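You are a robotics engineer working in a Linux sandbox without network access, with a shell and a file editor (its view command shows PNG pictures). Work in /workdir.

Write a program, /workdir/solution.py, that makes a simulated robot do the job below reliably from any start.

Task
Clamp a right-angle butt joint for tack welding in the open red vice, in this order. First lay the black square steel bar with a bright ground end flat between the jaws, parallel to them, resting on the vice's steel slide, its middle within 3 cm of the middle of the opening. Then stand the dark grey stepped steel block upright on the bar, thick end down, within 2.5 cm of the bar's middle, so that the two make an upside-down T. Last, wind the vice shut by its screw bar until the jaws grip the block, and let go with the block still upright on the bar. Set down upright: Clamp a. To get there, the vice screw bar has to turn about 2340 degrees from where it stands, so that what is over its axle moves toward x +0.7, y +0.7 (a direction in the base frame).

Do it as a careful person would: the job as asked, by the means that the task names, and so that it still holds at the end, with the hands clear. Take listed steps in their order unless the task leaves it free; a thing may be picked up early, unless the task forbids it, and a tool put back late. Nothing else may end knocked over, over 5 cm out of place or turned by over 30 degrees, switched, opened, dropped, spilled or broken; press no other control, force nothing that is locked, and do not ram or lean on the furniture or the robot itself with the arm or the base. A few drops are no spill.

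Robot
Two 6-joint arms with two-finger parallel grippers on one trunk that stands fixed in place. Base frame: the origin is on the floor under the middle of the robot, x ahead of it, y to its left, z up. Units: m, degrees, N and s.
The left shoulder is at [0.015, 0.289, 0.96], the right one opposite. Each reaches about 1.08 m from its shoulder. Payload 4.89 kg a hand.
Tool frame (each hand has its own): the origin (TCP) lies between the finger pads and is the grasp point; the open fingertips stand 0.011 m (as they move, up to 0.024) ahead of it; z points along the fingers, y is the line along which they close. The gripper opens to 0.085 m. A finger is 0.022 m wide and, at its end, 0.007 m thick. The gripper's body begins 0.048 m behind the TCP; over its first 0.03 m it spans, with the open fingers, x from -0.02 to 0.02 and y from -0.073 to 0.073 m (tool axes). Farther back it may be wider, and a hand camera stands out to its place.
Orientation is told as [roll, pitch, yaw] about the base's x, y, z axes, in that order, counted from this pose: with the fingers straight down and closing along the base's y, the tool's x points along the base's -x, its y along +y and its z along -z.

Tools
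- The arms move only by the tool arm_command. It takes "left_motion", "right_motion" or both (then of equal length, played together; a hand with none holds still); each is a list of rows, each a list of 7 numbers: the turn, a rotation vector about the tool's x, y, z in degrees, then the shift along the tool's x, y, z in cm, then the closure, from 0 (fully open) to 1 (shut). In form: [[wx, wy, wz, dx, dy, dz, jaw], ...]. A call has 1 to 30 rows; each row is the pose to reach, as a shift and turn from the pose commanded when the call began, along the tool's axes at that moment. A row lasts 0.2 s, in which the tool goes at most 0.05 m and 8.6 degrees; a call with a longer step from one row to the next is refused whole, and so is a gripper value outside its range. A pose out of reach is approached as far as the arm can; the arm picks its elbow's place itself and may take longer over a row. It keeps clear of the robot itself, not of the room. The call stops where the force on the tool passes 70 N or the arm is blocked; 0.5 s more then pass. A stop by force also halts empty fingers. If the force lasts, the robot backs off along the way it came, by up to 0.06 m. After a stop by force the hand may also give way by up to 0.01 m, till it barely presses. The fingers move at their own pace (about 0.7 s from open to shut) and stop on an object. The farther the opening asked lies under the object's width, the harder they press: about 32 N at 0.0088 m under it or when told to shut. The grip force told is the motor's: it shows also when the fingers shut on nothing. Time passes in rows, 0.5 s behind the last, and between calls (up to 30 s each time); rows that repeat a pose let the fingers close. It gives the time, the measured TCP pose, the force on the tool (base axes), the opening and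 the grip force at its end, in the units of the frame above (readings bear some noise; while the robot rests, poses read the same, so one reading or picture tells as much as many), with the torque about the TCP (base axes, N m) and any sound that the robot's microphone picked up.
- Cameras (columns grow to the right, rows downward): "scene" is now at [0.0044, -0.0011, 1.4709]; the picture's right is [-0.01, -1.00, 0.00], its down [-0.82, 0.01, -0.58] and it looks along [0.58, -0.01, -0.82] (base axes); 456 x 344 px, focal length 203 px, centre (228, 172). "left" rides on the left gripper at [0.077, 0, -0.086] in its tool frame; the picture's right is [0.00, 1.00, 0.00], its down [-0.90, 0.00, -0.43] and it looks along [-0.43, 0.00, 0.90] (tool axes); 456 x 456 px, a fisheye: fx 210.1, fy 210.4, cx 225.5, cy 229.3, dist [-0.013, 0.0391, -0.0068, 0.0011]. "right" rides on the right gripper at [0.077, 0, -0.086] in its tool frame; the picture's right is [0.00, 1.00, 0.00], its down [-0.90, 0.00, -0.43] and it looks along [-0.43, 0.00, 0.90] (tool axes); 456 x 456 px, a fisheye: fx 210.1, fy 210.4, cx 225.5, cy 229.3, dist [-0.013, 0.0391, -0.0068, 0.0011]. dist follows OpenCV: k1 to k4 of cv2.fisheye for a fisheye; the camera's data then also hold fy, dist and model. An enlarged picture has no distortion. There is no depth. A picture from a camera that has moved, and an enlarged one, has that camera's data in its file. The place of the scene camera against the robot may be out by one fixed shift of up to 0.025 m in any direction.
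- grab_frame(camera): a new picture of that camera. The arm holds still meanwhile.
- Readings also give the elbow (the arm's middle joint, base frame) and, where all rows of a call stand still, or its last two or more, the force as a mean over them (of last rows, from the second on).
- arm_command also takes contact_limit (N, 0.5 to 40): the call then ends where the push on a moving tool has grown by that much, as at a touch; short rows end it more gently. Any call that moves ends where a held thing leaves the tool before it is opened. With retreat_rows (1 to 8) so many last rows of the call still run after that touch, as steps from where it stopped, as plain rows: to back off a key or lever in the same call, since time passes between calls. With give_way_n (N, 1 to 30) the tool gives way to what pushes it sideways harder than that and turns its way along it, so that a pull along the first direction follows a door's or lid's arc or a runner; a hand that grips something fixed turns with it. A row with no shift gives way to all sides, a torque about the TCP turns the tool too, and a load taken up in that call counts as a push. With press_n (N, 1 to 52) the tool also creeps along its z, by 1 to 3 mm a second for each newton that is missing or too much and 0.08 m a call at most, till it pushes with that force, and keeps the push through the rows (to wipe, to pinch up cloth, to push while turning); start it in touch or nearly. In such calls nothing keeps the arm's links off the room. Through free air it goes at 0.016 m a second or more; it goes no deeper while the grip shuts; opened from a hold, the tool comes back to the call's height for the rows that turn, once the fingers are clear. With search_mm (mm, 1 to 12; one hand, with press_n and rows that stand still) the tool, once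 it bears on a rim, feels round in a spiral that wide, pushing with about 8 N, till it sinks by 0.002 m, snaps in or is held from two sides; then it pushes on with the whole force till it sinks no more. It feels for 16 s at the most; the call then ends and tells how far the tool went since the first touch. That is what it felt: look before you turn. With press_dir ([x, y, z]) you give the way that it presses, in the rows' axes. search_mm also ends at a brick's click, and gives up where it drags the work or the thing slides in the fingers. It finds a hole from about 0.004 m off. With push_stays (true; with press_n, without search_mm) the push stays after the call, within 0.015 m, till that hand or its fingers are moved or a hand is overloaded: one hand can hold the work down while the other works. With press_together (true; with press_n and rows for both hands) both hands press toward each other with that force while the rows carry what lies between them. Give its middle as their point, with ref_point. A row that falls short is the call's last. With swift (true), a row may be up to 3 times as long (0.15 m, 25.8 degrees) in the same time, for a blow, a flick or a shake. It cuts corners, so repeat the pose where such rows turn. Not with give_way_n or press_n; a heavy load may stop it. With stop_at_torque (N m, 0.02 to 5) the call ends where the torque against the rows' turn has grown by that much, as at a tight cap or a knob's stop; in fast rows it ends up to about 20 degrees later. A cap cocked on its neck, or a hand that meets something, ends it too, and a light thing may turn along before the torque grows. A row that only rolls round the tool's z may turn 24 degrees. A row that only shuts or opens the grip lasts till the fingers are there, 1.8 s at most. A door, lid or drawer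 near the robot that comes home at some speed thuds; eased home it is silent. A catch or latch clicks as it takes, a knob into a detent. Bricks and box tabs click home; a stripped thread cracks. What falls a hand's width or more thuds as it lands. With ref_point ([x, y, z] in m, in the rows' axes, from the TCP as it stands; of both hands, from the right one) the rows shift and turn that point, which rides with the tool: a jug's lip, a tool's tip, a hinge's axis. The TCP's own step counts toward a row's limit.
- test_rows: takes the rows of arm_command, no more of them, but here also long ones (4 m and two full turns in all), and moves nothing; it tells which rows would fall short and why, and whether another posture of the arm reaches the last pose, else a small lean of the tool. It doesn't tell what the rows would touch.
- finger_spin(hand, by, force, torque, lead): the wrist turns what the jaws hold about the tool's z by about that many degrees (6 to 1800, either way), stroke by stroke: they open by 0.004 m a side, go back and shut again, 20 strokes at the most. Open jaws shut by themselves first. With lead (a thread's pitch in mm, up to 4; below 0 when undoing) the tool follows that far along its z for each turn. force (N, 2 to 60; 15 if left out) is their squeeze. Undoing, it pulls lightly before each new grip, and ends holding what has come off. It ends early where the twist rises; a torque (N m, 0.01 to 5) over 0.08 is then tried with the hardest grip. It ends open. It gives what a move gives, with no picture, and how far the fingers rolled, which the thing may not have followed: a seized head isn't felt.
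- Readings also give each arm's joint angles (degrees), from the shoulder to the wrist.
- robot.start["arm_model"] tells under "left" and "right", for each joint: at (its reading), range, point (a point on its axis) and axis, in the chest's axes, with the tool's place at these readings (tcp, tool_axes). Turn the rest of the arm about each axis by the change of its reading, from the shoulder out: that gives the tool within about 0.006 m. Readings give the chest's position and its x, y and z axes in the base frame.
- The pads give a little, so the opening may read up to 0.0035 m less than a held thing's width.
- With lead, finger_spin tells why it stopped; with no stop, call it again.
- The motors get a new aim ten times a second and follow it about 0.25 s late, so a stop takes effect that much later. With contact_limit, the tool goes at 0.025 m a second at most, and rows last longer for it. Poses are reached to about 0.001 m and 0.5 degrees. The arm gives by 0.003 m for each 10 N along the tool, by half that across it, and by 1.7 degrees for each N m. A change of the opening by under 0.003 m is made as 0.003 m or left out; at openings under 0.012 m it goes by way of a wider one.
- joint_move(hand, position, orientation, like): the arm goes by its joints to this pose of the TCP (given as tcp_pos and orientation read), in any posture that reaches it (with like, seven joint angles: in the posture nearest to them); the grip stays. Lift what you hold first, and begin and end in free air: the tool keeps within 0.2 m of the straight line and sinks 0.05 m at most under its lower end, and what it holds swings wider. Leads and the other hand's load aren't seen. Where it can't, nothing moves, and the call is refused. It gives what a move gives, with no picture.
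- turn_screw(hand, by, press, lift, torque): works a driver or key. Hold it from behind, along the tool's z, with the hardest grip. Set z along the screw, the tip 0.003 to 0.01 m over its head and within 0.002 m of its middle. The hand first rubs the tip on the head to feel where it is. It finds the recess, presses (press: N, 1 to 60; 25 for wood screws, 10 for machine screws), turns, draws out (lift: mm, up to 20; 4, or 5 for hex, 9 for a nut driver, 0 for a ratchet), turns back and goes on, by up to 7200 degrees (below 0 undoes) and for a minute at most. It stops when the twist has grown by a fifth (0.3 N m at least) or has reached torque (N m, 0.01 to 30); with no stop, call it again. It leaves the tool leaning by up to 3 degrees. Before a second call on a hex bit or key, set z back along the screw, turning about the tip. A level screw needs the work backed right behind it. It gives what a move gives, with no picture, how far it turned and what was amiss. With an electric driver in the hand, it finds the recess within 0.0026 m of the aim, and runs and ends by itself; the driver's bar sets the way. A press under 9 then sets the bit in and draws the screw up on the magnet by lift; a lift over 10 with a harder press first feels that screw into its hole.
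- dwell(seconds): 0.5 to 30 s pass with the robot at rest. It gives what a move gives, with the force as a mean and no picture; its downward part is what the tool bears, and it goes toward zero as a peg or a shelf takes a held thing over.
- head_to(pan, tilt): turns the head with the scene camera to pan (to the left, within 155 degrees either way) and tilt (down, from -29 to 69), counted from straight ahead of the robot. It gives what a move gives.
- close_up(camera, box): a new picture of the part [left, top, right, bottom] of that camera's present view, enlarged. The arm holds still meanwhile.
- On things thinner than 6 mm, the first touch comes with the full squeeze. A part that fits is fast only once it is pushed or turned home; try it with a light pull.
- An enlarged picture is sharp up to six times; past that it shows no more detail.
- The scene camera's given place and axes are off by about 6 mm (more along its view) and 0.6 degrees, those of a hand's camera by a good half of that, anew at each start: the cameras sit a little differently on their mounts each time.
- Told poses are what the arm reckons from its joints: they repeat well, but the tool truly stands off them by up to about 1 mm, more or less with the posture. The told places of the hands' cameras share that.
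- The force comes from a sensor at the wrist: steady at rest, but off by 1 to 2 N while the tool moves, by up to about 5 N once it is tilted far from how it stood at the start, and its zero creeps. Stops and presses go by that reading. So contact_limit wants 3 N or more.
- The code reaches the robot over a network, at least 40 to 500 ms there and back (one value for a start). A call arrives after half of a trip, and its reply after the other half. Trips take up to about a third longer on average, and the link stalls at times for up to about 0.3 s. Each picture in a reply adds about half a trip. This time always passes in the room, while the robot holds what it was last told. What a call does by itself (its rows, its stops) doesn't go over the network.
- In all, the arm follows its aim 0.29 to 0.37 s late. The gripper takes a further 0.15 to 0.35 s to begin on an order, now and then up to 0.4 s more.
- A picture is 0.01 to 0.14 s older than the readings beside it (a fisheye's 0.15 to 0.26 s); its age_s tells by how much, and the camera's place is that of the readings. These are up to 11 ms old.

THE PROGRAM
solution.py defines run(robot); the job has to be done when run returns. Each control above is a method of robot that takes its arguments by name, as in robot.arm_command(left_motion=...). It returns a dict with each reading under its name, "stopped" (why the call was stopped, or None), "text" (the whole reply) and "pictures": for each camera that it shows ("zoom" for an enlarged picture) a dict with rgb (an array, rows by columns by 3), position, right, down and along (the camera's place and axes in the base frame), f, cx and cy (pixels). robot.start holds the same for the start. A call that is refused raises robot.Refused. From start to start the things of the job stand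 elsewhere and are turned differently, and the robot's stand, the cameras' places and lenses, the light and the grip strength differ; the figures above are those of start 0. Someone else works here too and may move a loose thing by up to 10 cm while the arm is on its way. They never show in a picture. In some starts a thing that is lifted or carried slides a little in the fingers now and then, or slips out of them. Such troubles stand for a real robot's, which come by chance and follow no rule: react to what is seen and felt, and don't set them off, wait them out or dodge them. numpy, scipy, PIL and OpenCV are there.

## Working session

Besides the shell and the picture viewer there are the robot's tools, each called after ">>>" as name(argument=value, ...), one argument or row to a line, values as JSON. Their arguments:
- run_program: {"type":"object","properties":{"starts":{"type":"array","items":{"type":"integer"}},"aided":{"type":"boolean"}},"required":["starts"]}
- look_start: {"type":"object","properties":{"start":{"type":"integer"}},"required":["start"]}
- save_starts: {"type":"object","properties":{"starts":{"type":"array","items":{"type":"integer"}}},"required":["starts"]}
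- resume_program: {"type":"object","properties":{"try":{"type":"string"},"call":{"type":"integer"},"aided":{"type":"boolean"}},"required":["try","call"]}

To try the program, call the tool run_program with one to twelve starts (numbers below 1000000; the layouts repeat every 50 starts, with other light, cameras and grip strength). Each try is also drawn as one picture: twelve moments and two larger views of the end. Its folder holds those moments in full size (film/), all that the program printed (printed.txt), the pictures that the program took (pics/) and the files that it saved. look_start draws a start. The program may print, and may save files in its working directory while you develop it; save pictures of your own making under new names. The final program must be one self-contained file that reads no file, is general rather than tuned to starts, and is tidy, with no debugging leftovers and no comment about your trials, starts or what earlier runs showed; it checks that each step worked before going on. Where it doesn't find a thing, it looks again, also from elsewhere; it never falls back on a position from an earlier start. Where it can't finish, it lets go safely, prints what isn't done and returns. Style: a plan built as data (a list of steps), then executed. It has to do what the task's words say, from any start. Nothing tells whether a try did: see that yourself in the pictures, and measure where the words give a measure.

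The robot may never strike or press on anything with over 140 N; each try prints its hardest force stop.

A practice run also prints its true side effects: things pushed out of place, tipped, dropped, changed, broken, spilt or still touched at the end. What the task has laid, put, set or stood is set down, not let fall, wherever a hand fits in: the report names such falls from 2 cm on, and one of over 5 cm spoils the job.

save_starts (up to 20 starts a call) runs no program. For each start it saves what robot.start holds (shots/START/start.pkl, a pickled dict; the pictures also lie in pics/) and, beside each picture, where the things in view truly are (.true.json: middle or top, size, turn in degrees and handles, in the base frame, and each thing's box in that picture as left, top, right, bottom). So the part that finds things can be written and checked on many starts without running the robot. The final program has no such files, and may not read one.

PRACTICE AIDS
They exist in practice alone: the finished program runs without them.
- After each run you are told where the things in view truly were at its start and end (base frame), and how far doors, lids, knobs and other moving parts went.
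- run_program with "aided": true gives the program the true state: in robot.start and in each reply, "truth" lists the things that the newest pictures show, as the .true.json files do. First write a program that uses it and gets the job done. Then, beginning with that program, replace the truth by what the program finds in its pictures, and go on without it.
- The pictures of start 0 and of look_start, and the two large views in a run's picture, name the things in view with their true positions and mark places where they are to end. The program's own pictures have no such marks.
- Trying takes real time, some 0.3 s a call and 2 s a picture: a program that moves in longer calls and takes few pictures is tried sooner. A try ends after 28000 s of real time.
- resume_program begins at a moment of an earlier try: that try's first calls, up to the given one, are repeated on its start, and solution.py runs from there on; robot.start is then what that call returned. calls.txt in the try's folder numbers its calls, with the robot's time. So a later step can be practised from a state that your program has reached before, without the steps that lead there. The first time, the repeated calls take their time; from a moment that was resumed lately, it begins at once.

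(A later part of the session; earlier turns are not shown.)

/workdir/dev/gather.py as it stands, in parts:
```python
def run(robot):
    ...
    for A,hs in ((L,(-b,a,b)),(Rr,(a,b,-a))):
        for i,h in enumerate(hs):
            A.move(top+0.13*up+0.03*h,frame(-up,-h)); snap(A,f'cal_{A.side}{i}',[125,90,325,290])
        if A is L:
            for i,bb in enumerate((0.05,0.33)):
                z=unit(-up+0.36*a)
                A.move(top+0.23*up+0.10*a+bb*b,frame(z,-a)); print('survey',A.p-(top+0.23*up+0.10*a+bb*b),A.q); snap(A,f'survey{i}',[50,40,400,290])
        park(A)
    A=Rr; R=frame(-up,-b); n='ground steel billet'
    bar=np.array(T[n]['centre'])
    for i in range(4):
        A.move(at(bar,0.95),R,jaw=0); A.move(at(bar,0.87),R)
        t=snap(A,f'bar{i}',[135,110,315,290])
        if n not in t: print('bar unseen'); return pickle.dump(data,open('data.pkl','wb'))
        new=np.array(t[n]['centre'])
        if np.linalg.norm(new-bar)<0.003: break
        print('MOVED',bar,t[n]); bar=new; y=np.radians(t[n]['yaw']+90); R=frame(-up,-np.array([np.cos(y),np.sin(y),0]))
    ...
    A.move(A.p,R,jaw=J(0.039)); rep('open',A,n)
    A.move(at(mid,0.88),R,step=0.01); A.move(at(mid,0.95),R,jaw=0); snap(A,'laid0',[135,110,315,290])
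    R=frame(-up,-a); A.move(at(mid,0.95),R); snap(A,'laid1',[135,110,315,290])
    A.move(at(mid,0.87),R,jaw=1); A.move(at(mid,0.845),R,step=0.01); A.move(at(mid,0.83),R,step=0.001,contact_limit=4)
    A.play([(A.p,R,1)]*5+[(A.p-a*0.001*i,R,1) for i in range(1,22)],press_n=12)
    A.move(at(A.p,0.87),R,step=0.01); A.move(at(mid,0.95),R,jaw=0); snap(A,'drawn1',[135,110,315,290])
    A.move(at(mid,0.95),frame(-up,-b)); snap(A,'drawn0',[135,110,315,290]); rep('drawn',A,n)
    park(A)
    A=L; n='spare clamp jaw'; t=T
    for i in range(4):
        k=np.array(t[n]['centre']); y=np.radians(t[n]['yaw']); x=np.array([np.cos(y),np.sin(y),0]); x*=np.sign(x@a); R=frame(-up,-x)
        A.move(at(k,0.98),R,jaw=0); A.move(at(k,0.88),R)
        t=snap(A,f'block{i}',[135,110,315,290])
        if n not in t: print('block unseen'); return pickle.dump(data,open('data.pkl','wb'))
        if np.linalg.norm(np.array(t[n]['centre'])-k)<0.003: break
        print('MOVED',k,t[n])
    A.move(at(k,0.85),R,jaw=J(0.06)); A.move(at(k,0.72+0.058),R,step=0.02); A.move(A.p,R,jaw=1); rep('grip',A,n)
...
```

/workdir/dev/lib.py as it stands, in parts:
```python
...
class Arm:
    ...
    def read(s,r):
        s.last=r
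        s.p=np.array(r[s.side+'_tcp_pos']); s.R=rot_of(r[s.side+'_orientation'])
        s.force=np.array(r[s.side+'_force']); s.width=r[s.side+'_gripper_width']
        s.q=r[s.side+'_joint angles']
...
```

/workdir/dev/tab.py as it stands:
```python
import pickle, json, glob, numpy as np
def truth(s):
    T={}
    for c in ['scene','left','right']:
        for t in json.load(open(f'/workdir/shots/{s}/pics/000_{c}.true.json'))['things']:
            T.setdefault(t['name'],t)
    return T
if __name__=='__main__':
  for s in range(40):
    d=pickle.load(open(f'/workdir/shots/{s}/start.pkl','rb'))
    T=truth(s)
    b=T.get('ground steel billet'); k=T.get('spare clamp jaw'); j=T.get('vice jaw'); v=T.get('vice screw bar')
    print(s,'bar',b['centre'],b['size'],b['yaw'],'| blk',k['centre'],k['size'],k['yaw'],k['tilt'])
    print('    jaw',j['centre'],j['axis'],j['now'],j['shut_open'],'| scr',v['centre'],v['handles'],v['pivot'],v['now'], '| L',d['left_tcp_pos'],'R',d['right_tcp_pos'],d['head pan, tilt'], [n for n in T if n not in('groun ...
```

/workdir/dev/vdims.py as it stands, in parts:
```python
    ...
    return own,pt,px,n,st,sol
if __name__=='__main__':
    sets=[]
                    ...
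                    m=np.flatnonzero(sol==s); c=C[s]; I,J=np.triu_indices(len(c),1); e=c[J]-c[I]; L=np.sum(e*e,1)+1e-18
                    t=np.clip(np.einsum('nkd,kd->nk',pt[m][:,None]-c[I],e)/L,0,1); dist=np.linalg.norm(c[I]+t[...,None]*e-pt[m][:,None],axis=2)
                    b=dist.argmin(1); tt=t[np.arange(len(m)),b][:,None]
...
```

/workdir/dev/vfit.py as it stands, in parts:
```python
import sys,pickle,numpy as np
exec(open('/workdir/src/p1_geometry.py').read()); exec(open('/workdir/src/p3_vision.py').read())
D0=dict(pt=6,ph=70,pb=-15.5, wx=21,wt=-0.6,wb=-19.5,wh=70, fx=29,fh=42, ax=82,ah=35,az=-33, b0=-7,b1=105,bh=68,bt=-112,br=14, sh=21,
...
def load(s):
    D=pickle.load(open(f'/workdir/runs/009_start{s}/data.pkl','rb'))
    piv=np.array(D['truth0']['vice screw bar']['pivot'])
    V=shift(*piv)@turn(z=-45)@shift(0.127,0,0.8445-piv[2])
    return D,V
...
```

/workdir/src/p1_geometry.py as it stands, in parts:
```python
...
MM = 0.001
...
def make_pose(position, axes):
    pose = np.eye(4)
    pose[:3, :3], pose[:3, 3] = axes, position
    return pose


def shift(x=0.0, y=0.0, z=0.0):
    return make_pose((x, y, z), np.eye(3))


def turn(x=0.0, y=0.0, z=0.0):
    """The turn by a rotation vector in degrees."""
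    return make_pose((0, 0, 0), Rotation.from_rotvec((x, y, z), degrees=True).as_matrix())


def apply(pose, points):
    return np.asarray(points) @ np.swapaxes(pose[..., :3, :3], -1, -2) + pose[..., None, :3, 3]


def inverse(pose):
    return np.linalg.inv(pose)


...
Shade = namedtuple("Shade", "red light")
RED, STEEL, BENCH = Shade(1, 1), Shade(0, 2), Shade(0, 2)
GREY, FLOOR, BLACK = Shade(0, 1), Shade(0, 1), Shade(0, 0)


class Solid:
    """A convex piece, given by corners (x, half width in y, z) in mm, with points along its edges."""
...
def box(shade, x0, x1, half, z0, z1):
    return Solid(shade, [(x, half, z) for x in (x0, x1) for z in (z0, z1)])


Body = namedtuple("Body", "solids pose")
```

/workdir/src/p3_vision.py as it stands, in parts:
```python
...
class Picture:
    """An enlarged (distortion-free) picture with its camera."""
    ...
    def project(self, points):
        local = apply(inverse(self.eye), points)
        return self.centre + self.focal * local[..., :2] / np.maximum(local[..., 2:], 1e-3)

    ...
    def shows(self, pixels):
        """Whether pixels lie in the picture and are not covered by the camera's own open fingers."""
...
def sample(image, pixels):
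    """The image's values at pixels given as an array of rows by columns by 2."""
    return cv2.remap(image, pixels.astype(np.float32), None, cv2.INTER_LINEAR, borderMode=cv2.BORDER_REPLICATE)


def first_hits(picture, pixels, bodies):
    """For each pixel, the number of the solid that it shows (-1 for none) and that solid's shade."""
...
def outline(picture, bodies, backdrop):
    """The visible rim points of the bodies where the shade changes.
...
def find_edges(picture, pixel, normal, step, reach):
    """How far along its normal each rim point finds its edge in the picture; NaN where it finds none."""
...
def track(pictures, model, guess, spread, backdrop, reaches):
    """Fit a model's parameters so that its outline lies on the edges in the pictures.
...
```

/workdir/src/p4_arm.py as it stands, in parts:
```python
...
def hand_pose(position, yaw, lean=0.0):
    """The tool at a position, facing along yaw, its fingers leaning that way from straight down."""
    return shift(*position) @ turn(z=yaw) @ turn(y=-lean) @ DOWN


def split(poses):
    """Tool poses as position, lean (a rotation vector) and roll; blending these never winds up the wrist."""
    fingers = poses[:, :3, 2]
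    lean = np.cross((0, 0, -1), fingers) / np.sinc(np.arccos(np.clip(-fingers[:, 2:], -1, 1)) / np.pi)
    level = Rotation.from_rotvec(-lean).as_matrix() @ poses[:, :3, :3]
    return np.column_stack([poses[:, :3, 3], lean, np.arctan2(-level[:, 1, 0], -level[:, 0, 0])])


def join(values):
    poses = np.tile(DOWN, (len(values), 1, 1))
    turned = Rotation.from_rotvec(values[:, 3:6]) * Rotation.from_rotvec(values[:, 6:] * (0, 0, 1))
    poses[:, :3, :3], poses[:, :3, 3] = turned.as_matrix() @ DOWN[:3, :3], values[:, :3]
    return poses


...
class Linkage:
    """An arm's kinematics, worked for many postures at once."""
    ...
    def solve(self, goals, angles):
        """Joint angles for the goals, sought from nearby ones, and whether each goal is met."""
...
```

View /workdir/dev/m1.png

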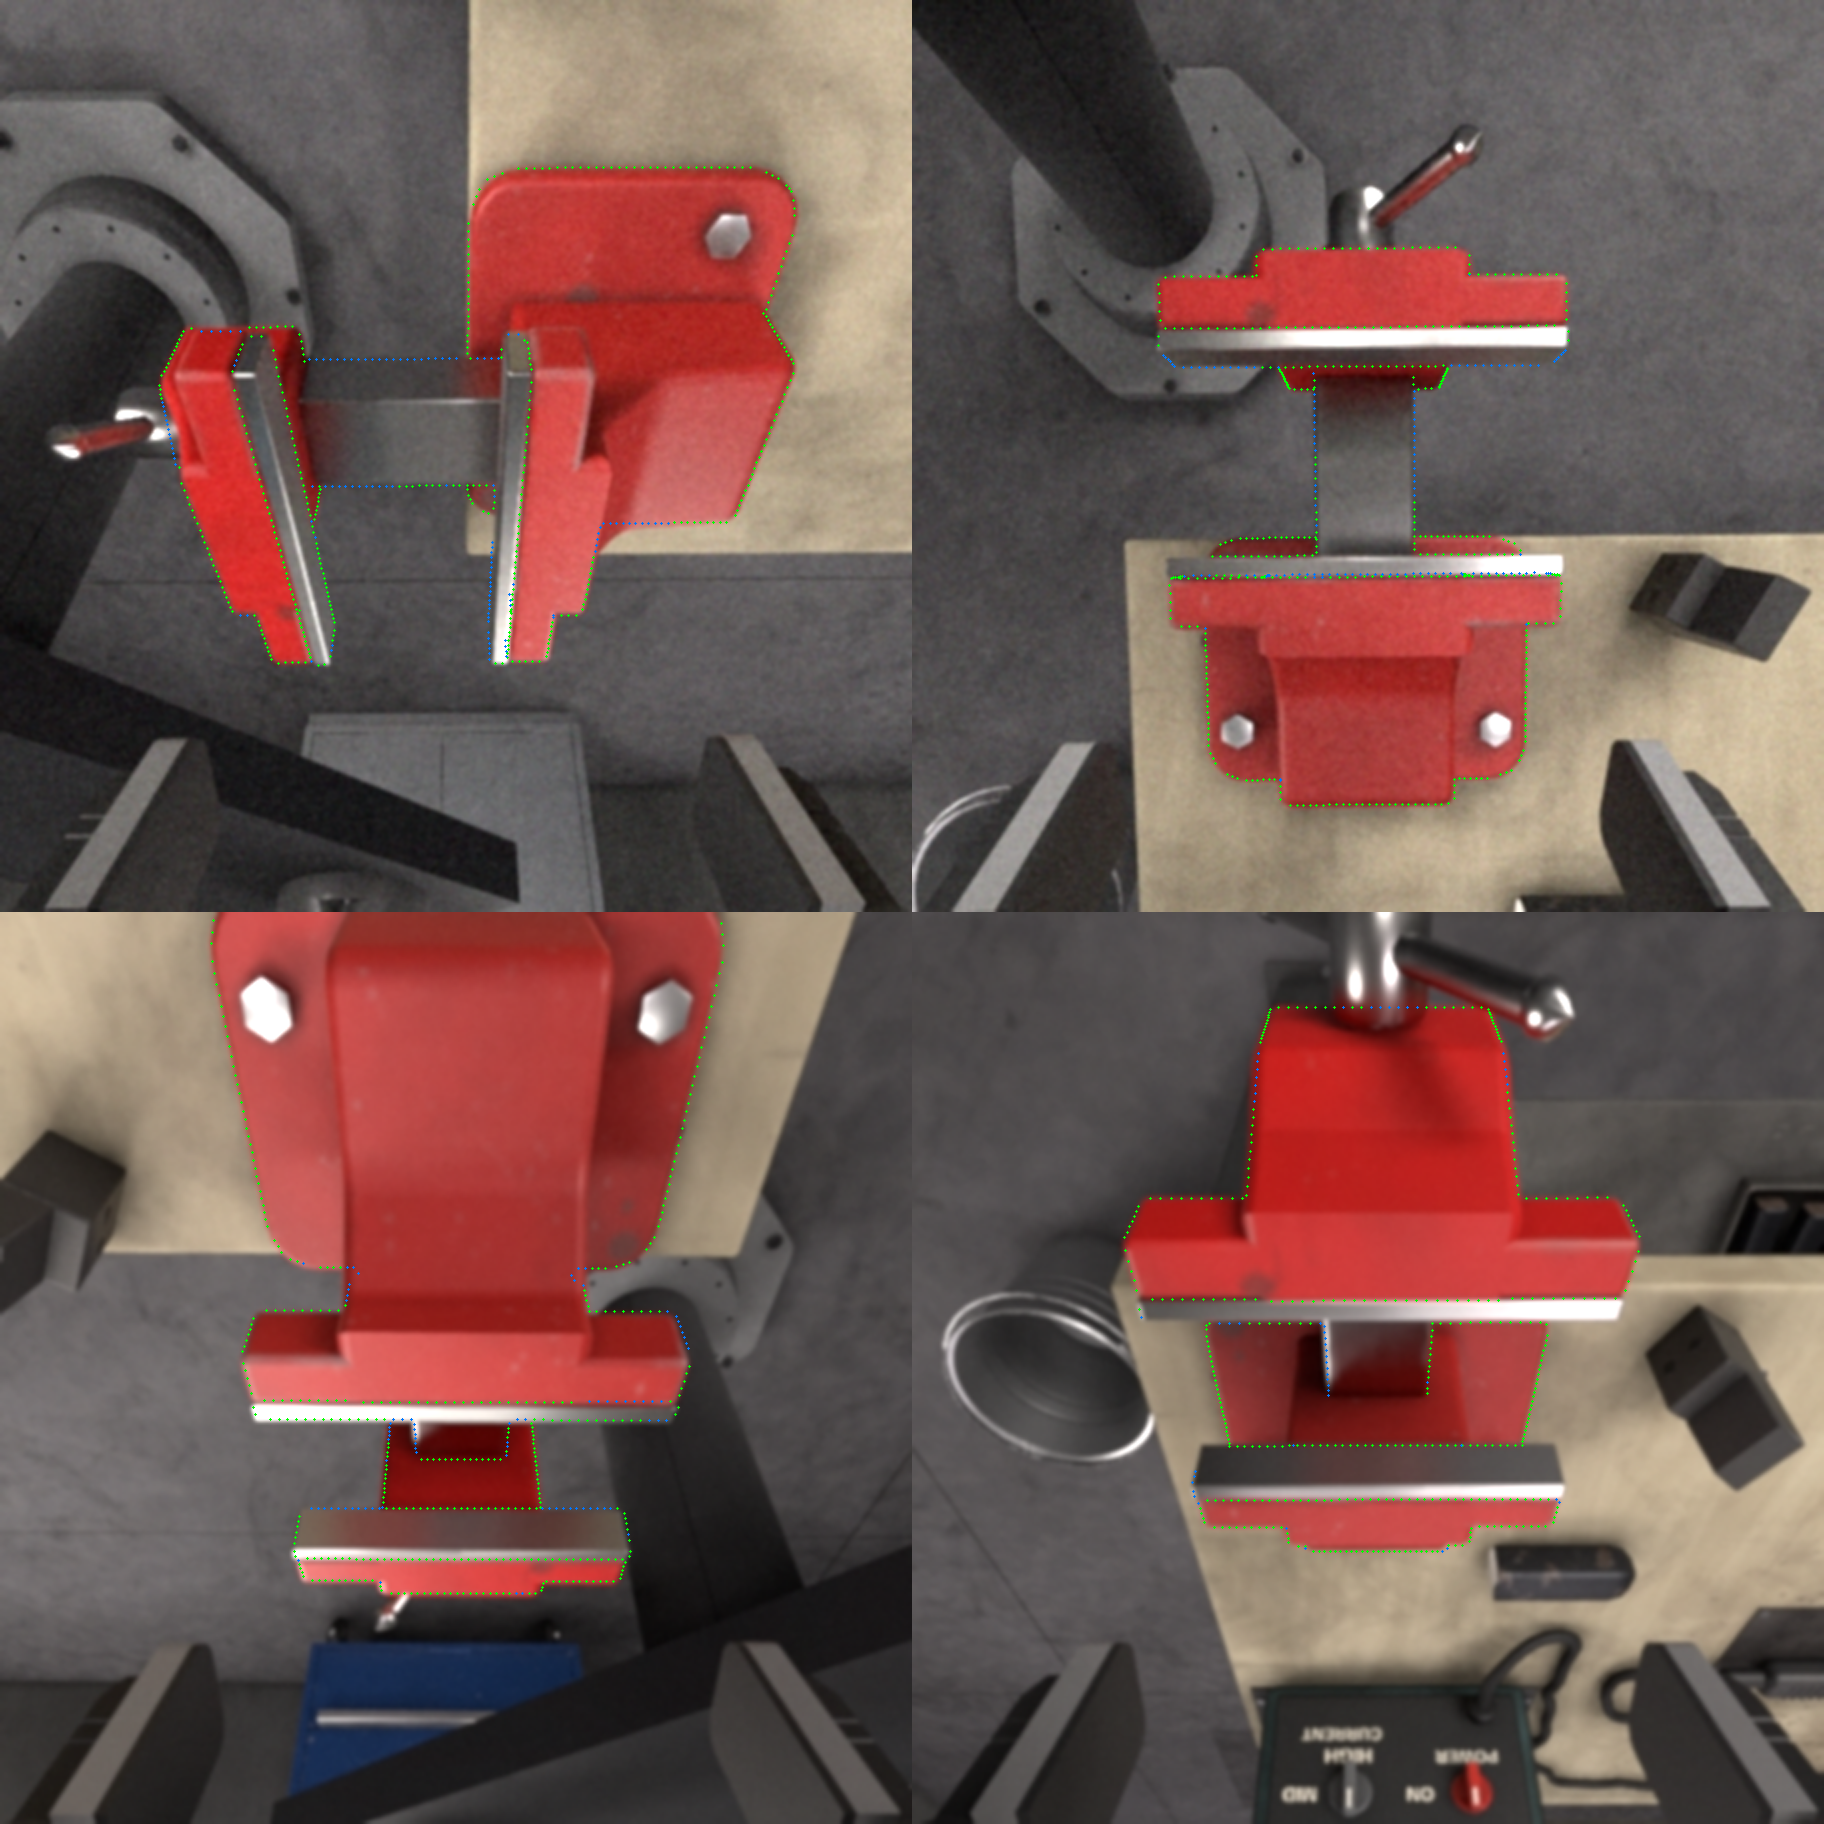

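```bash
cd /workdir; python - <<'E'
s=open('src/p1_geometry.py').read()
s=s.replace('''RED, STEEL, BENCH = Shade(1, 1), Shade(0, 2), Shade(0, 2)
GREY, FLOOR, BLACK = Shade(0, 1), Shade(0, 1), Shade(0, 0)
''','''RED, BRIGHT, GREY, BLACK = Shade(1, 1), Shade(0, 2), Shade(0, 1), Shade(0, 0)
''')
open('src/p1_geometry.py','w').write(s)
s=open('src/p3_vision.py').read().replace('[FLOOR]','[GREY]'); open('src/p3_vision.py','w').write(s)
E
cat > src/p2_shapes.py <<'E'

# The vice's frame lies at the middle of the fixed jaw's top edge, x pointing away from the screw bar, z up.
# The moving jaw's frame is the same, shifted back by the gap.
BENCH_Z, SLIDE_Z, AXLE_Z, BENCH_EDGE_X = -124.5 * MM, -63 * MM, -78.5 * MM, -10 * MM
FIXED_JAW = [
    box(GREY, 0, 7.5, 71, -22, 0),
    box(RED, 7.5, 25, 70.5, -26, -1),
    Solid(RED, [(8, 37.5, 0), (36, 37.5, 0), (52, 38, -57), (8, 38, -57)]),
    box(RED, 8, 113.5, 39.5, -124.5, -56.5),
    Solid(RED, [(x, y, z) for z in (-124.5, -112)
                for x, y in ((-8.5, 67), (-3.5, 79.5), (8.5, 84.5), (103, 84.5), (115, 79.5), (120, 67))])]
MOVING_JAW = [
    box(GREY, -7.5, 0, 71, -22, 0),
    box(RED, -25, -7.5, 70.5, -26, -1),
    Solid(RED, [(-8, 36.5, 0), (-33.5, 36.5, 0), (-55, 35.5, -55), (-55, 35.5, -95), (-8, 36, -95)]),
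    box(GREY, -10, 90, 21.5, -94, -63)]
BENCH_TOP = Body([box(BRIGHT, -10, 800, 900, -150, -124.5)], shift(y=0.785))
E
cat > dev/util.py <<'E'
import sys,pickle,glob,numpy as np,time
for f in sorted(glob.glob('/workdir/src/p[1-9]*.py')): exec(open(f).read())
np.set_printoptions(suppress=True,linewidth=200)
def loadf(f):
    D=pickle.load(open(f,'rb')); piv=np.array(D['truth0']['vice screw bar']['pivot'])
    return D,shift(*piv)@turn(z=-45)@shift(0.1279,0,0.8445-piv[2])
def draw(pic,bodies,back=(),S=2):
    im=cv2.resize(np.clip(pic.rgb*min(2.0,200/np.percentile(pic.rgb,97)),0,255).astype(np.uint8),None,fx=S,fy=S,interpolation=cv2.INTER_CUBIC)
    o,pt,px,n,st=outline(pic,bodies,back)
    off=find_edges(pic,px,n,st,3) if len(o) else []
    for p,k in zip(px,off): cv2.circle(im,tuple(int(round(v)) for v in (p+0.5)*S-0.5),1,(0,255,0) if abs(k)<1.5 else (0,120,255),-1)
    return im
def tile(ims,W,name='/workdir/dev/m1.png'):
    ims=list(ims)
    while len(ims)%W: ims.append(ims[0]*0)
    cv2.imwrite(name,np.vstack([np.hstack(ims[i:i+W]) for i in range(0,len(ims),W)])[:,:,::-1])
def calib(D,V,names,sz=0.02):
    pics=[Picture(D['pics'][n],D['pics'][n]['side']) for n in names if n in D['pics']]
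    def model(x):
        for p in pics:
            m=x[5:11] if p.camera=='left' else x[11:17]; p.eye=p.told@shift(*m[:3])@turn(*m[3:])
        W=V@shift(*x[:3])@turn(z=x[3]); return [Body(FIXED_JAW,W),Body(MOVING_JAW,W@shift(-x[4]))]
    x,s=track(pics,model,[0,0,0,0,0.071]+[0]*12,[.02,.02,sz,3,.01]+([.003]*3+[.3]*3)*2,[],(10,6,3,2))
    return x,s,{k:shift(*m[:3])@turn(*m[3:]) for k,m in (('left',x[5:11]),('right',x[11:17]))}
E
cat > dev/t1.py <<'E'
from util import *
Ds=[loadf(f) for f in sorted(glob.glob('/workdir/runs/010_*/data.pkl'))]
ALL=[f'{k}_{s}{i}' for k in('cal','tilt') for s in('left','right') for i in range(3)]
ref=[calib(D,V,ALL) for D,V in Ds]
cam=shift(0.077,0,-0.086)@make_pose((0,0,0),np.array([[0,1,0],[-.902,0,-.431],[-.431,0,.902]]).T)
def err(m,m0,d):
    P=apply(inverse(cam@m0),[[0,0,d]])[0]; e=cam@m; r=e[:3,:3]@P; return (e[:3,3]+r*(d-e[2,3])/r[2])[:2]
for names in (ALL,['cal_left0','cal_left1','cal_left2','cal_right0','cal_right1','cal_right2'],
   ['tilt_left0','cal_left1','cal_left2','cal_right0','cal_right1','tilt_right2'],
   ['tilt_left0','cal_left1','tilt_left2','tilt_right0','cal_right1','tilt_right2'],
   ['tilt_left0','cal_left0','tilt_left2','cal_left2','tilt_right0','cal_right0','cal_right2','tilt_right2'],
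   ['tilt_left0','cal_left2','cal_right0','tilt_right2'],
   ['tilt_left0','cal_left1','tilt_left2'],['tilt_right0','cal_right1','tilt_right2']):
    R=[calib(D,V,names) for D,V in Ds]
    X=np.array([r[0][:5] for r in R])*[1e3,1e3,1e3,1,1e3]
    E=np.array([[np.r_[err(r[2][s],r0[2][s],0.11)] for s in('left','right')] for r,r0 in zip(R,ref)])*1e3
    print(names); print('  mean',X.mean(0).round(2),'sd',X.std(0).round(2),'z',X[:,2].round(1),'sup',np.round([r[1] for r in R],2).min(),'err',np.abs(E).max(0).round(1).ravel())
E
cd dev; python t1.py
```

```text
['cal_left0', 'cal_left1', 'cal_left2', 'cal_right0', 'cal_right1', 'cal_right2', 'tilt_left0', 'tilt_left1', 'tilt_left2', 'tilt_right0', 'tilt_right1', 'tilt_right2']
  mean [-0.01  0.18  0.14  0.08 71.52] sd [0.6  0.46 0.41 0.12 0.12] z [ 0.1 -0.7  0.3  0.7  0.5  0.   0.1  0. ] sup 0.81 err [0. 0. 0. 0.]
['cal_left0', 'cal_left1', 'cal_left2', 'cal_right0', 'cal_right1', 'cal_right2']
  mean [-0.04  0.18  1.33  0.1  71.42] sd [0.59 0.61 3.01 0.18 0.12] z [-0.2  1.  -1.4  5.   5.2  1.3 -4.   3.7] sup 0.78 err [1.8 0.2 1.7 0.3]
['tilt_left0', 'cal_left1', 'cal_left2', 'cal_right0', 'cal_right1', 'tilt_right2']
  mean [-0.08  0.26  1.15  0.05 71.49] sd [0.76 0.41 2.25 0.13 0.22] z [ 0.8 -1.9  2.3  3.   1.6  1.1 -2.4  4.8] sup 0.82 err [1.9 0.2 3.5 0.4]
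['tilt_left0', 'cal_left1', 'tilt_left2', 'tilt_right0', 'cal_right1', 'tilt_right2']
  mean [-0.02  0.15  0.51  0.05 71.54] sd [0.63 0.47 0.85 0.13 0.14] z [ 1.  -0.7  1.1  2.   1.  -0.2 -0.3  0.3] sup 0.82 err [0.7 0.4 1.  0.1]
['tilt_left0', 'cal_left0', 'tilt_left2', 'cal_left2', 'tilt_right0', 'cal_right0', 'cal_right2', 'tilt_right2']
  mean [-0.01  0.19  0.42  0.06 71.54] sd [0.62 0.39 0.28 0.12 0.15] z [-0.1  0.3  0.5  0.2  0.9  0.6  0.5  0.4] sup 0.79 err [1.1 0.1 0.7 1.9]
['tilt_left0', 'cal_left2', 'cal_right0', 'tilt_right2']
  mean [-0.13  0.27  1.68  0.06 71.52] sd [0.77 0.26 3.26 0.13 0.25] z [ 0.1 -2.   3.3  2.6  2.1  2.7 -3.3  8. ] sup 0.85 err [4.3 0.1 5.3 1.5]
['tilt_left0', 'cal_left1', 'tilt_left2']
  mean [-0.    0.16  0.19 -0.02 71.7 ] sd [0.8  0.97 0.62 0.17 0.16] z [ 0.2 -0.3  1.2 -0.5  1.1 -0.4 -0.3  0.4] sup 0.89 err [0.7 0.4 4.2 3.8]
['tilt_right0', 'cal_right1', 'tilt_right2']
  mean [-0.    0.33  0.74  0.06 71.3 ] sd [0.77 0.38 0.19 0.21 0.22] z [0.3 0.8 0.6 0.7 0.7 0.8 1.  1. ] sup 0.94 err [4.  3.6 1.2 1.2]
```

```bash
cd /workdir/dev; cat > t2.py <<'E'
from util import *
from tab import truth
st=pickle.load(open('/workdir/shots/3/start.pkl','rb'))
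Vs=[]
for pa in (.33,.38,.43):
    for pb in (.28,.33,.38): Vs.append(turn(z=-45)@shift(pa+0.1279,pb,0.8445))
Vs=np.array(Vs)
def follow(side,route):
    K=Linkage(st,side); q=np.tile(K.zero,(len(Vs),1)); cur=np.tile(K.tool,(len(Vs),1,1)); ok=np.ones(len(Vs),bool)
    for g in route:
        a,b=split(cur),split(g)
        for t in np.linspace(0,1,7)[1:]:
            q,o=K.solve(join(a+t*(b-a)),q); ok&=o
        cur=g
    return q,ok
for side in('left','right'):
    for h in (-90,-70,0,90,180):
        for lean in (-15,0,28):
            q,ok=follow(side,[Vs@hand_pose((-0.015,0,-0.02),h,lean)@shift(z=-0.17)]); print(side,h,lean,ok.astype(int),q[:,5].round().astype(int))
    for t,h,lean,d in (((0.16,0,-0.1245),0,15,0.37),((0.16,0.24,-0.1245),0,15,0.37),((0.16,0.45,-0.1245),30,25,0.37),((0.14,0.45,-0.1245),45,25,0.37),((0.25,0.1,-0.1245),0,0,0.36),((0.25,0.1,-0.1245),45,0,0.36),((0.22,0.15,-0.1245),90,10,0.36),((0.22,0.0,-0.1245),-60,10,0.36)):
        q,ok=follow(side,[Vs@hand_pose(t,h,lean)@shift(z=-d)]); print(side,t,h,lean,ok.astype(int))
E
python t2.py
```

```text
left -90 -15 [1 1 1 1 1 1 1 1 1] [-87 -92 -96 -87 -91 -95 -88 -91 -95]
left -90 0 [1 1 1 1 1 1 1 1 1] [ -96 -100 -104  -96 -100 -103  -95  -99 -103]
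left -90 28 [1 1 1 1 1 1 1 1 1] [-114 -118 -122 -113 -117 -120 -111 -115 -119]
left -70 -15 [1 1 1 1 1 1 1 1 1] [-67 -71 -75 -67 -71 -75 -68 -71 -75]
left -70 0 [1 1 1 1 1 1 1 1 1] [-76 -80 -84 -76 -80 -83 -75 -79 -83]
left -70 28 [1 1 1 1 1 1 1 1 1] [ -93  -98 -102  -92  -96 -100  -90  -94  -98]
left 0 -15 [1 1 1 1 1 1 0 0 0] [ -5  -9 -12  -5  -8 -11  -5  -8 -11]
left 0 0 [1 1 1 1 1 1 1 1 1] [ -6 -10 -14  -6 -10 -13  -5  -9 -13]
left 0 28 [1 1 1 1 1 1 1 1 1] [ -8 -13 -18  -7 -12 -16  -6 -11 -15]
left 90 -15 [1 1 1 1 1 1 1 1 1] [75 70 67 76 72 68 77 73 69]
left 90 0 [1 1 1 1 1 1 1 1 1] [84 80 76 84 80 77 85 81 77]
left 90 28 [1 1 1 1 1 1 1 1 1] [101  96  92 100  96  92  99  96  92]
left 180 -15 [0 1 1 0 1 1 0 1 1] [171 168 164 171 169 165 171 170 166]
left 180 0 [0 1 1 0 1 1 0 1 1] [171 170 166 171 170 167 171 171 167]
left 180 28 [0 0 0 0 0 0 0 0 0] [171 171 170 171 171 171 171 171 171]
left (0.16, 0, -0.1245) 0 15 [1 1 1 1 1 1 1 1 1]
left (0.16, 0.24, -0.1245) 0 15 [1 1 1 1 1 1 1 1 0]
left (0.16, 0.45, -0.1245) 30 25 [1 1 1 1 1 1 1 1 1]
left (0.14, 0.45, -0.1245) 45 25 [1 1 1 1 1 1 1 1 1]
left (0.25, 0.1, -0.1245) 0 0 [0 0 0 0 0 0 0 0 0]
left (0.25, 0.1, -0.1245) 45 0 [0 0 0 0 0 0 0 0 0]
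left (0.22, 0.15, -0.1245) 90 10 [0 0 0 0 0 0 0 0 0]
left (0.22, 0.0, -0.1245) -60 10 [0 0 0 0 0 0 0 0 0]
right -90 -15 [1 1 1 1 1 1 1 1 1] [150 153 155 144 148 151 139 143 146]
right -90 0 [1 1 1 1 1 1 1 1 1] [155 157 159 150 152 155 146 148 151]
right -90 28 [1 1 1 1 1 1 1 1 1] [163 165 165 160 161 162 157 158 160]
right -70 -15 [1 1 1 1 1 1 1 1 1] [126 129 132 121 125 128 116 120 123]
right -70 0 [1 1 1 1 1 1 1 1 1] [135 137 139 130 132 135 126 128 131]
right -70 28 [1 1 1 1 1 1 1 1 1] [149 150 151 146 147 148 142 143 145]
right 0 -15 [1 1 1 1 1 1 1 1 1] [54 57 59 50 53 56 46 49 52]
right 0 0 [1 1 1 1 1 1 1 1 1] [65 67 69 60 62 65 56 58 61]
right 0 28 [1 1 1 1 1 1 1 1 1] [85 85 85 78 79 80 72 74 75]
right 90 -15 [1 1 1 1 1 1 1 1 1] [-20 -19 -18 -24 -23 -21 -28 -26 -25]
right 90 0 [1 1 1 1 1 1 1 1 1] [-25 -23 -21 -30 -28 -25 -34 -32 -29]
right 90 28 [1 1 1 1 1 1 1 1 1] [-36 -31 -27 -42 -37 -33 -47 -42 -37]
right 180 -15 [1 1 1 1 1 1 1 1 1] [-105 -103 -102 -110 -108 -107 -115 -113 -111]
right 180 0 [1 1 1 1 1 1 1 1 1] [-115 -113 -111 -120 -118 -115 -124 -122 -119]
right 180 28 [1 1 1 1 1 1 1 1 1] [-135 -132 -130 -139 -136 -133 -142 -139 -136]
right (0.16, 0, -0.1245) 0 15 [1 1 1 1 1 1 1 1 1]
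right (0.16, 0.24, -0.1245) 0 15 [1 1 0 1 1 0 1 0 0]
right (0.16, 0.45, -0.1245) 30 25 [1 0 0 1 0 0 1 0 0]
right (0.14, 0.45, -0.1245) 45 25 [1 1 0 1 1 0 1 1 0]
right (0.25, 0.1, -0.1245) 0 0 [1 1 1 1 1 0 1 1 0]
right (0.25, 0.1, -0.1245) 45 0 [1 1 1 1 1 0 1 1 0]
right (0.22, 0.15, -0.1245) 90 10 [1 1 1 1 1 1 1 1 1]
right (0.22, 0.0, -0.1245) -60 10 [1 1 1 1 1 1 1 1 1]
```

```bash
cd /workdir/dev; cat > t3.py <<'E'
from util import *
def benchness(picture,vice):
    spots=np.stack(np.meshgrid(np.arange(0.0,0.3,0.01),np.arange(-0.1,0.6,0.01),BENCH_Z),-1).reshape(-1,3)
    px=picture.project(apply(vice,spots)); px=px[picture.shows(px)]
    red,green,blue=np.moveaxis(cv2.GaussianBlur(picture.rgb,(0,0),0.8),-1,0)
    light=(red+green)/2; tan=light-blue
    l,t,r=sample(np.dstack([light,tan,red-green]),px[None])[0].T
    ok=r<0.3*l
    L,T=np.percentile(l[ok],60),np.percentile(t[ok],60)
    return light/L,tan/T,(red-green)<0.3*light,L,T
ims=[]
for f,n in (('010_start0','survey0'),('010_start22','survey1'),('010_start35','survey1'),('010_start38','survey0'),('009_start21','bar0'),('009_start3','block0')):
    D,V=loadf(f'/workdir/runs/{f}/data.pkl'); p=Picture(D['pics'][n],'left'); l,t,ok,L,T=benchness(p,V); print(f,L,T)
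    g=lambda x: cv2.applyColorMap(np.clip(x*200,0,255).astype(np.uint8),cv2.COLORMAP_TURBO)[:,:,::-1]
    m=((l>0.55)&(t>0.5)&ok)
    ims+=[cv2.resize(i,(400,400),interpolation=cv2.INTER_AREA)[:300] for i in [np.clip(p.rgb*130/L,0,255).astype(np.uint8),g(l),g(t),np.dstack([m*255]*3).astype(np.uint8)]]
tile(ims,4)
E
python t3.py
```

```text
010_start0 126.46749 20.77692
010_start22 130.44315 23.15137
010_start35 127.52398 19.246737
010_start38 125.51735 17.03389
009_start21 64.273506 12.094158
009_start3 121.62526 17.694849
```

View /workdir/dev/m1.png

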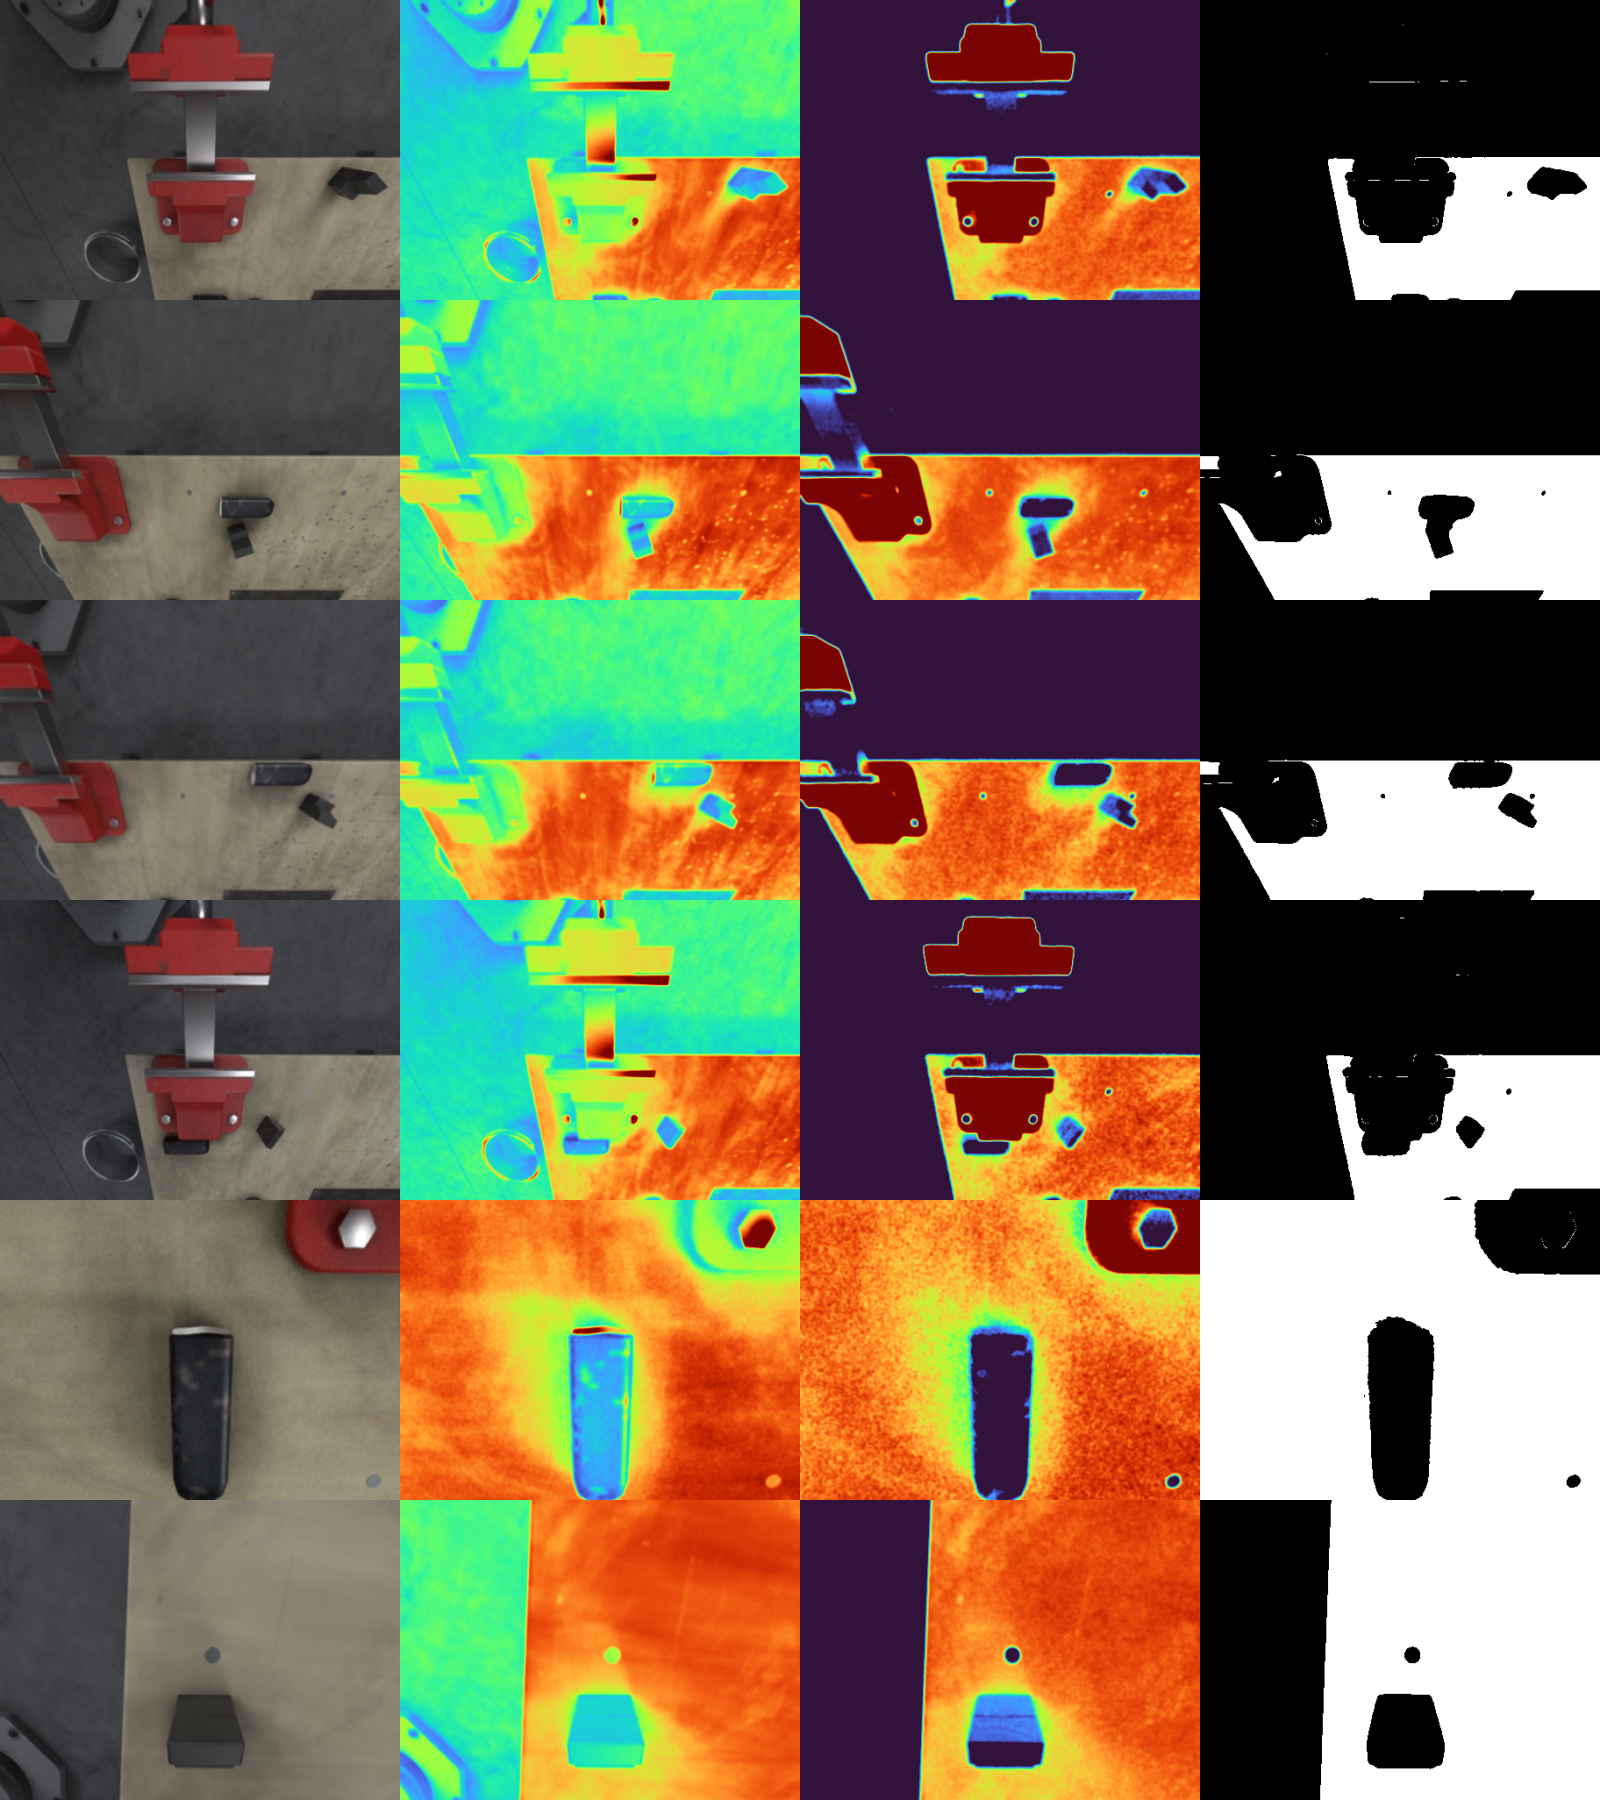

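```bash
cd /workdir/dev; cat > pdims.py <<'E'
from util import *
import os
def ring(x,h,c): return [(x,h,h-c),(x,h-c,h),(x,h,c-h),(x,h-c,-h)]
def bar(d):
    g=type('o',(),d); return [Solid(BLACK,ring(g.x0,g.h,g.c)+ring(g.x1,g.h,g.c)+ring(g.x2,g.h2,g.c2)),Solid(BRIGHT,ring(g.x0,g.h-0.5,g.c)+ring(g.xe,g.he,g.c))]
def block(d):
    g=type('o',(),d); return [box(GREY,g.x0,g.x1,g.h,-43.5,g.z1),Solid(GREY,[(g.u0,g.h,g.z1),(g.u1,g.h,g.z1),(g.t0,g.h,g.zt0),(g.t1,g.h,g.zt1)])]
def items():
    if os.path.exists('items.pkl'): R=pickle.load(open('items.pkl','rb'))
    else: R={}
    out=[]
    for f in sorted(glob.glob('/workdir/runs/0[01][09]_*/data.pkl')):
        D,V=loadf(f)
        if f not in R:
            x,s,m=calib(D,V,[n for n in D['pics'] if n[:3] in('cal','til')],0.0003); R[f]=(x,m)
        x,m=R[f]; W=V@shift(*x[:3])@turn(z=x[3]); P={}
        for n,p in D['pics'].items():
            if 'side' in p: P[n]=Picture(p,p['side']); P[n].eye=P[n].told@m[p['side']]
        out.append((f,D,W,P))
    pickle.dump(R,open('items.pkl','wb')); return out
def back(W): return [Body(FIXED_JAW,W),Body(MOVING_JAW,W@shift(-0.0715)),Body(BENCH_TOP.solids,W@BENCH_TOP.pose)]
def fitdims(build,d0,sets,reaches):
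    keys=list(d0); d=np.array([d0[k] for k in keys],float); sp=np.array([.0007,.0007,1.])
    for reach in reaches:
        dd=dict(zip(keys,d)); solids=build(dd); C=[s.corners for s in solids]
        dC=[[(s.corners-c)/0.01 for s,c in zip(build({**dd,k:dd[k]+0.01}),C)] for k in keys]
        n=len(d)+3*len(sets); H=np.zeros((n,n)); g=np.zeros(n); allerr=[];tot=0
        for si,S in enumerate(sets):
            pl=lambda x: shift(x[0],x[1])@S['P']@turn(z=x[2])
            bodies=[Body(solids,pl(S['x']))]
            for p in S['pics']:
                own,pt,px,nr,st=outline(p,bodies,S['back']); tot+=len(own)
                if not len(own): continue
                sol,_=first_hits(p,px-2*nr,bodies)
                sc=MM*p.focal/np.linalg.norm(S['P'][:3,3]-p.eye[:3,3])
                off=find_edges(p,px,nr,st,max(2,round(reach*sc))); h=np.isfinite(off)
                pt,px,nr,off,sol=pt[h],px[h],nr[h],off[h],sol[h]; edge=px+off[:,None]*nr; nr=nr/max(sc,1)
                if not len(pt): continue
                dpt=np.zeros((len(keys),len(pt),3))
                for s in np.unique(sol):
                    m=np.flatnonzero(sol==s); c=C[s]; I,J=np.triu_indices(len(c),1); e=c[J]-c[I]; L=np.sum(e*e,1)+1e-18
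                    t=np.clip(np.einsum('nkd,kd->nk',pt[m][:,None]-c[I],e)/L,0,1); dist=np.linalg.norm(c[I]+t[...,None]*e-pt[m][:,None],axis=2)
                    b=dist.argmin(1); tt=t[np.arange(len(m)),b][:,None]
                    for k in range(len(keys)): dpt[k,m]=dC[k][s][I[b]]*(1-tt)+dC[k][s][J[b]]*tt
                mis=lambda x,pt: np.sum((p.project(apply(pl(x),pt))-edge)*nr,1)
                e=mis(S['x'],pt); allerr.append(e)
                Jm=np.array([(mis(S['x'],pt+0.01*dpt[k])-e)/0.01 for k in range(len(keys))]+[(mis(S['x']+u,pt)-e)/0.01 for u in np.diag(0.01*sp)]).T
                idx=np.r_[np.arange(len(d)),len(d)+3*si+np.arange(3)]
                w=0.3/(1+(e/(0.25*reach))**2); H[np.ix_(idx,idx)]+=(Jm.T*w)@Jm; g[idx]+=(Jm.T*w)@e
            idx=len(d)+3*si+np.arange(3); H[idx,idx]+=1; g[idx]+=S['x']/sp
        H[np.arange(len(d)),np.arange(len(d))]+=1
        st=-np.linalg.solve(H,g); d+=st[:len(d)]
        for si,S in enumerate(sets): S['x']=S['x']+sp*st[len(d)+3*si:][:3]
        e=np.concatenate(allerr)
    print(len(e),tot,np.median(np.abs(e)).round(3),(np.abs(e)<1).mean().round(3)); dd=dict(zip(keys,d)); print({k:round(float(v),1) for k,v in dd.items()})
    print(np.round([S['x']*[1e3,1e3,1] for S in sets],1).T); return dd
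def crop(p,solids,P,bk):
    im=draw(p,[Body(solids,P)],bk,3); c=(p.project(P[None,:3,3])[0]*3).astype(int); r=int(0.07*p.focal/np.linalg.norm(P[:3,3]-p.eye[:3,3])*3)
    return cv2.resize(cv2.getRectSubPix(im,(2*r,2*r),tuple(map(float,c))),(370,370),interpolation=cv2.INTER_AREA)
if __name__=='__main__':
    I=items(); ims=[]
    for name,build,d0,dy,z in (('ground steel billet',bar,dict(x0=-47,xe=-49.5,he=14,h=16.5,c=2,x1=41,x2=49.5,h2=11,c2=2),90,0.0165),('spare clamp jaw',block,dict(x0=-15.5,x1=15.5,h=18,z1=5.5,u0=-15.5,u1=1.5,t0=-15.5,t1=-2.5,zt0=43.5,zt1=39),0,0.0435)):
        sets=[]
        for f,D,W,P in I:
            t=D['truth0'][name]; pose=shift(*t['centre'][:2],W[2,3]+BENCH_Z+z)@turn(z=t['yaw']+dy)
            ns=[n for n in P if n[:3] in('cal','til') or (n[:3]=='sur' and '010_' in f) or n==('bar0' if dy else 'block0')]
            sets.append(dict(P=pose,x=np.zeros(3),pics=[P[n] for n in ns],back=back(W),names=ns))
        dd=fitdims(build,d0,sets,(5,5,4,4,3,3,2,2))
        for si,n in ((0,'bar0' if dy else 'block0'),(1,'bar0' if dy else 'block0'),(3,'bar0' if dy else 'block0'),(4,'tilt_right1'),(4,'cal_left2'),(7,'tilt_right2'),(7,'tilt_left2'),(7,'survey0'),(8,'survey1'),(9,'survey1')):
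            S=sets[si]
            if n in S['names']: ims.append(crop(S['pics'][S['names'].index(n)],build(dd),shift(*S['x'][:2])@S['P']@turn(z=S['x'][2]),S['back']))
    tile(ims,5)
E
python pdims.py
```

```text
4526 4586 0.346 0.902
{'x0': -48.8, 'xe': -49.8, 'he': 14.5, 'h': 16.0, 'c': 3.7, 'x1': 38.3, 'x2': 48.7, 'h2': 9.9, 'c2': 2.1}
[[-0.8 -0.8 -0.2 -0.4  0.3  0.1  0.9  0.1  0.1  0.2 -0.  -0.9  1.2 -0.4]
 [-0.4  0.1  0.3 -0.5  0.1 -0.4  1.  -0.5 -0.3  1.2  0.   0.4 -0.5  0.2]
 [ 0.   0.2  0.   0.3 -0.  -0.  -0.1 -0.1  0.1 -0.2  0.3 -0.  -0.   0.6]]
5058 5128 0.309 0.904
{'x0': -15.0, 'x1': 15.2, 'h': 17.4, 'z1': 3.7, 'u0': -15.2, 'u1': 3.9, 't0': -15.6, 't1': -2.5, 'zt0': 42.2, 'zt1': 37.6}
[[-0.2 -0.2 -0.3 -0.2  0.6 -0.8  0.1 -0.3 -0.6  0.5  0.4 -0.3  0.6 -0.7]
 [-0.   0.8 -0.  -1.4  0.  -0.1  0.9 -0.1 -0.5  1.8  0.2  0.6  0.1 -0.2]
 [ 0.1 -0.2 -0.   0.2  0.2  0.2 -0.3 -0.5  0.4 -0.2 -0.2 -0.3 -0.2  0.2]]
```

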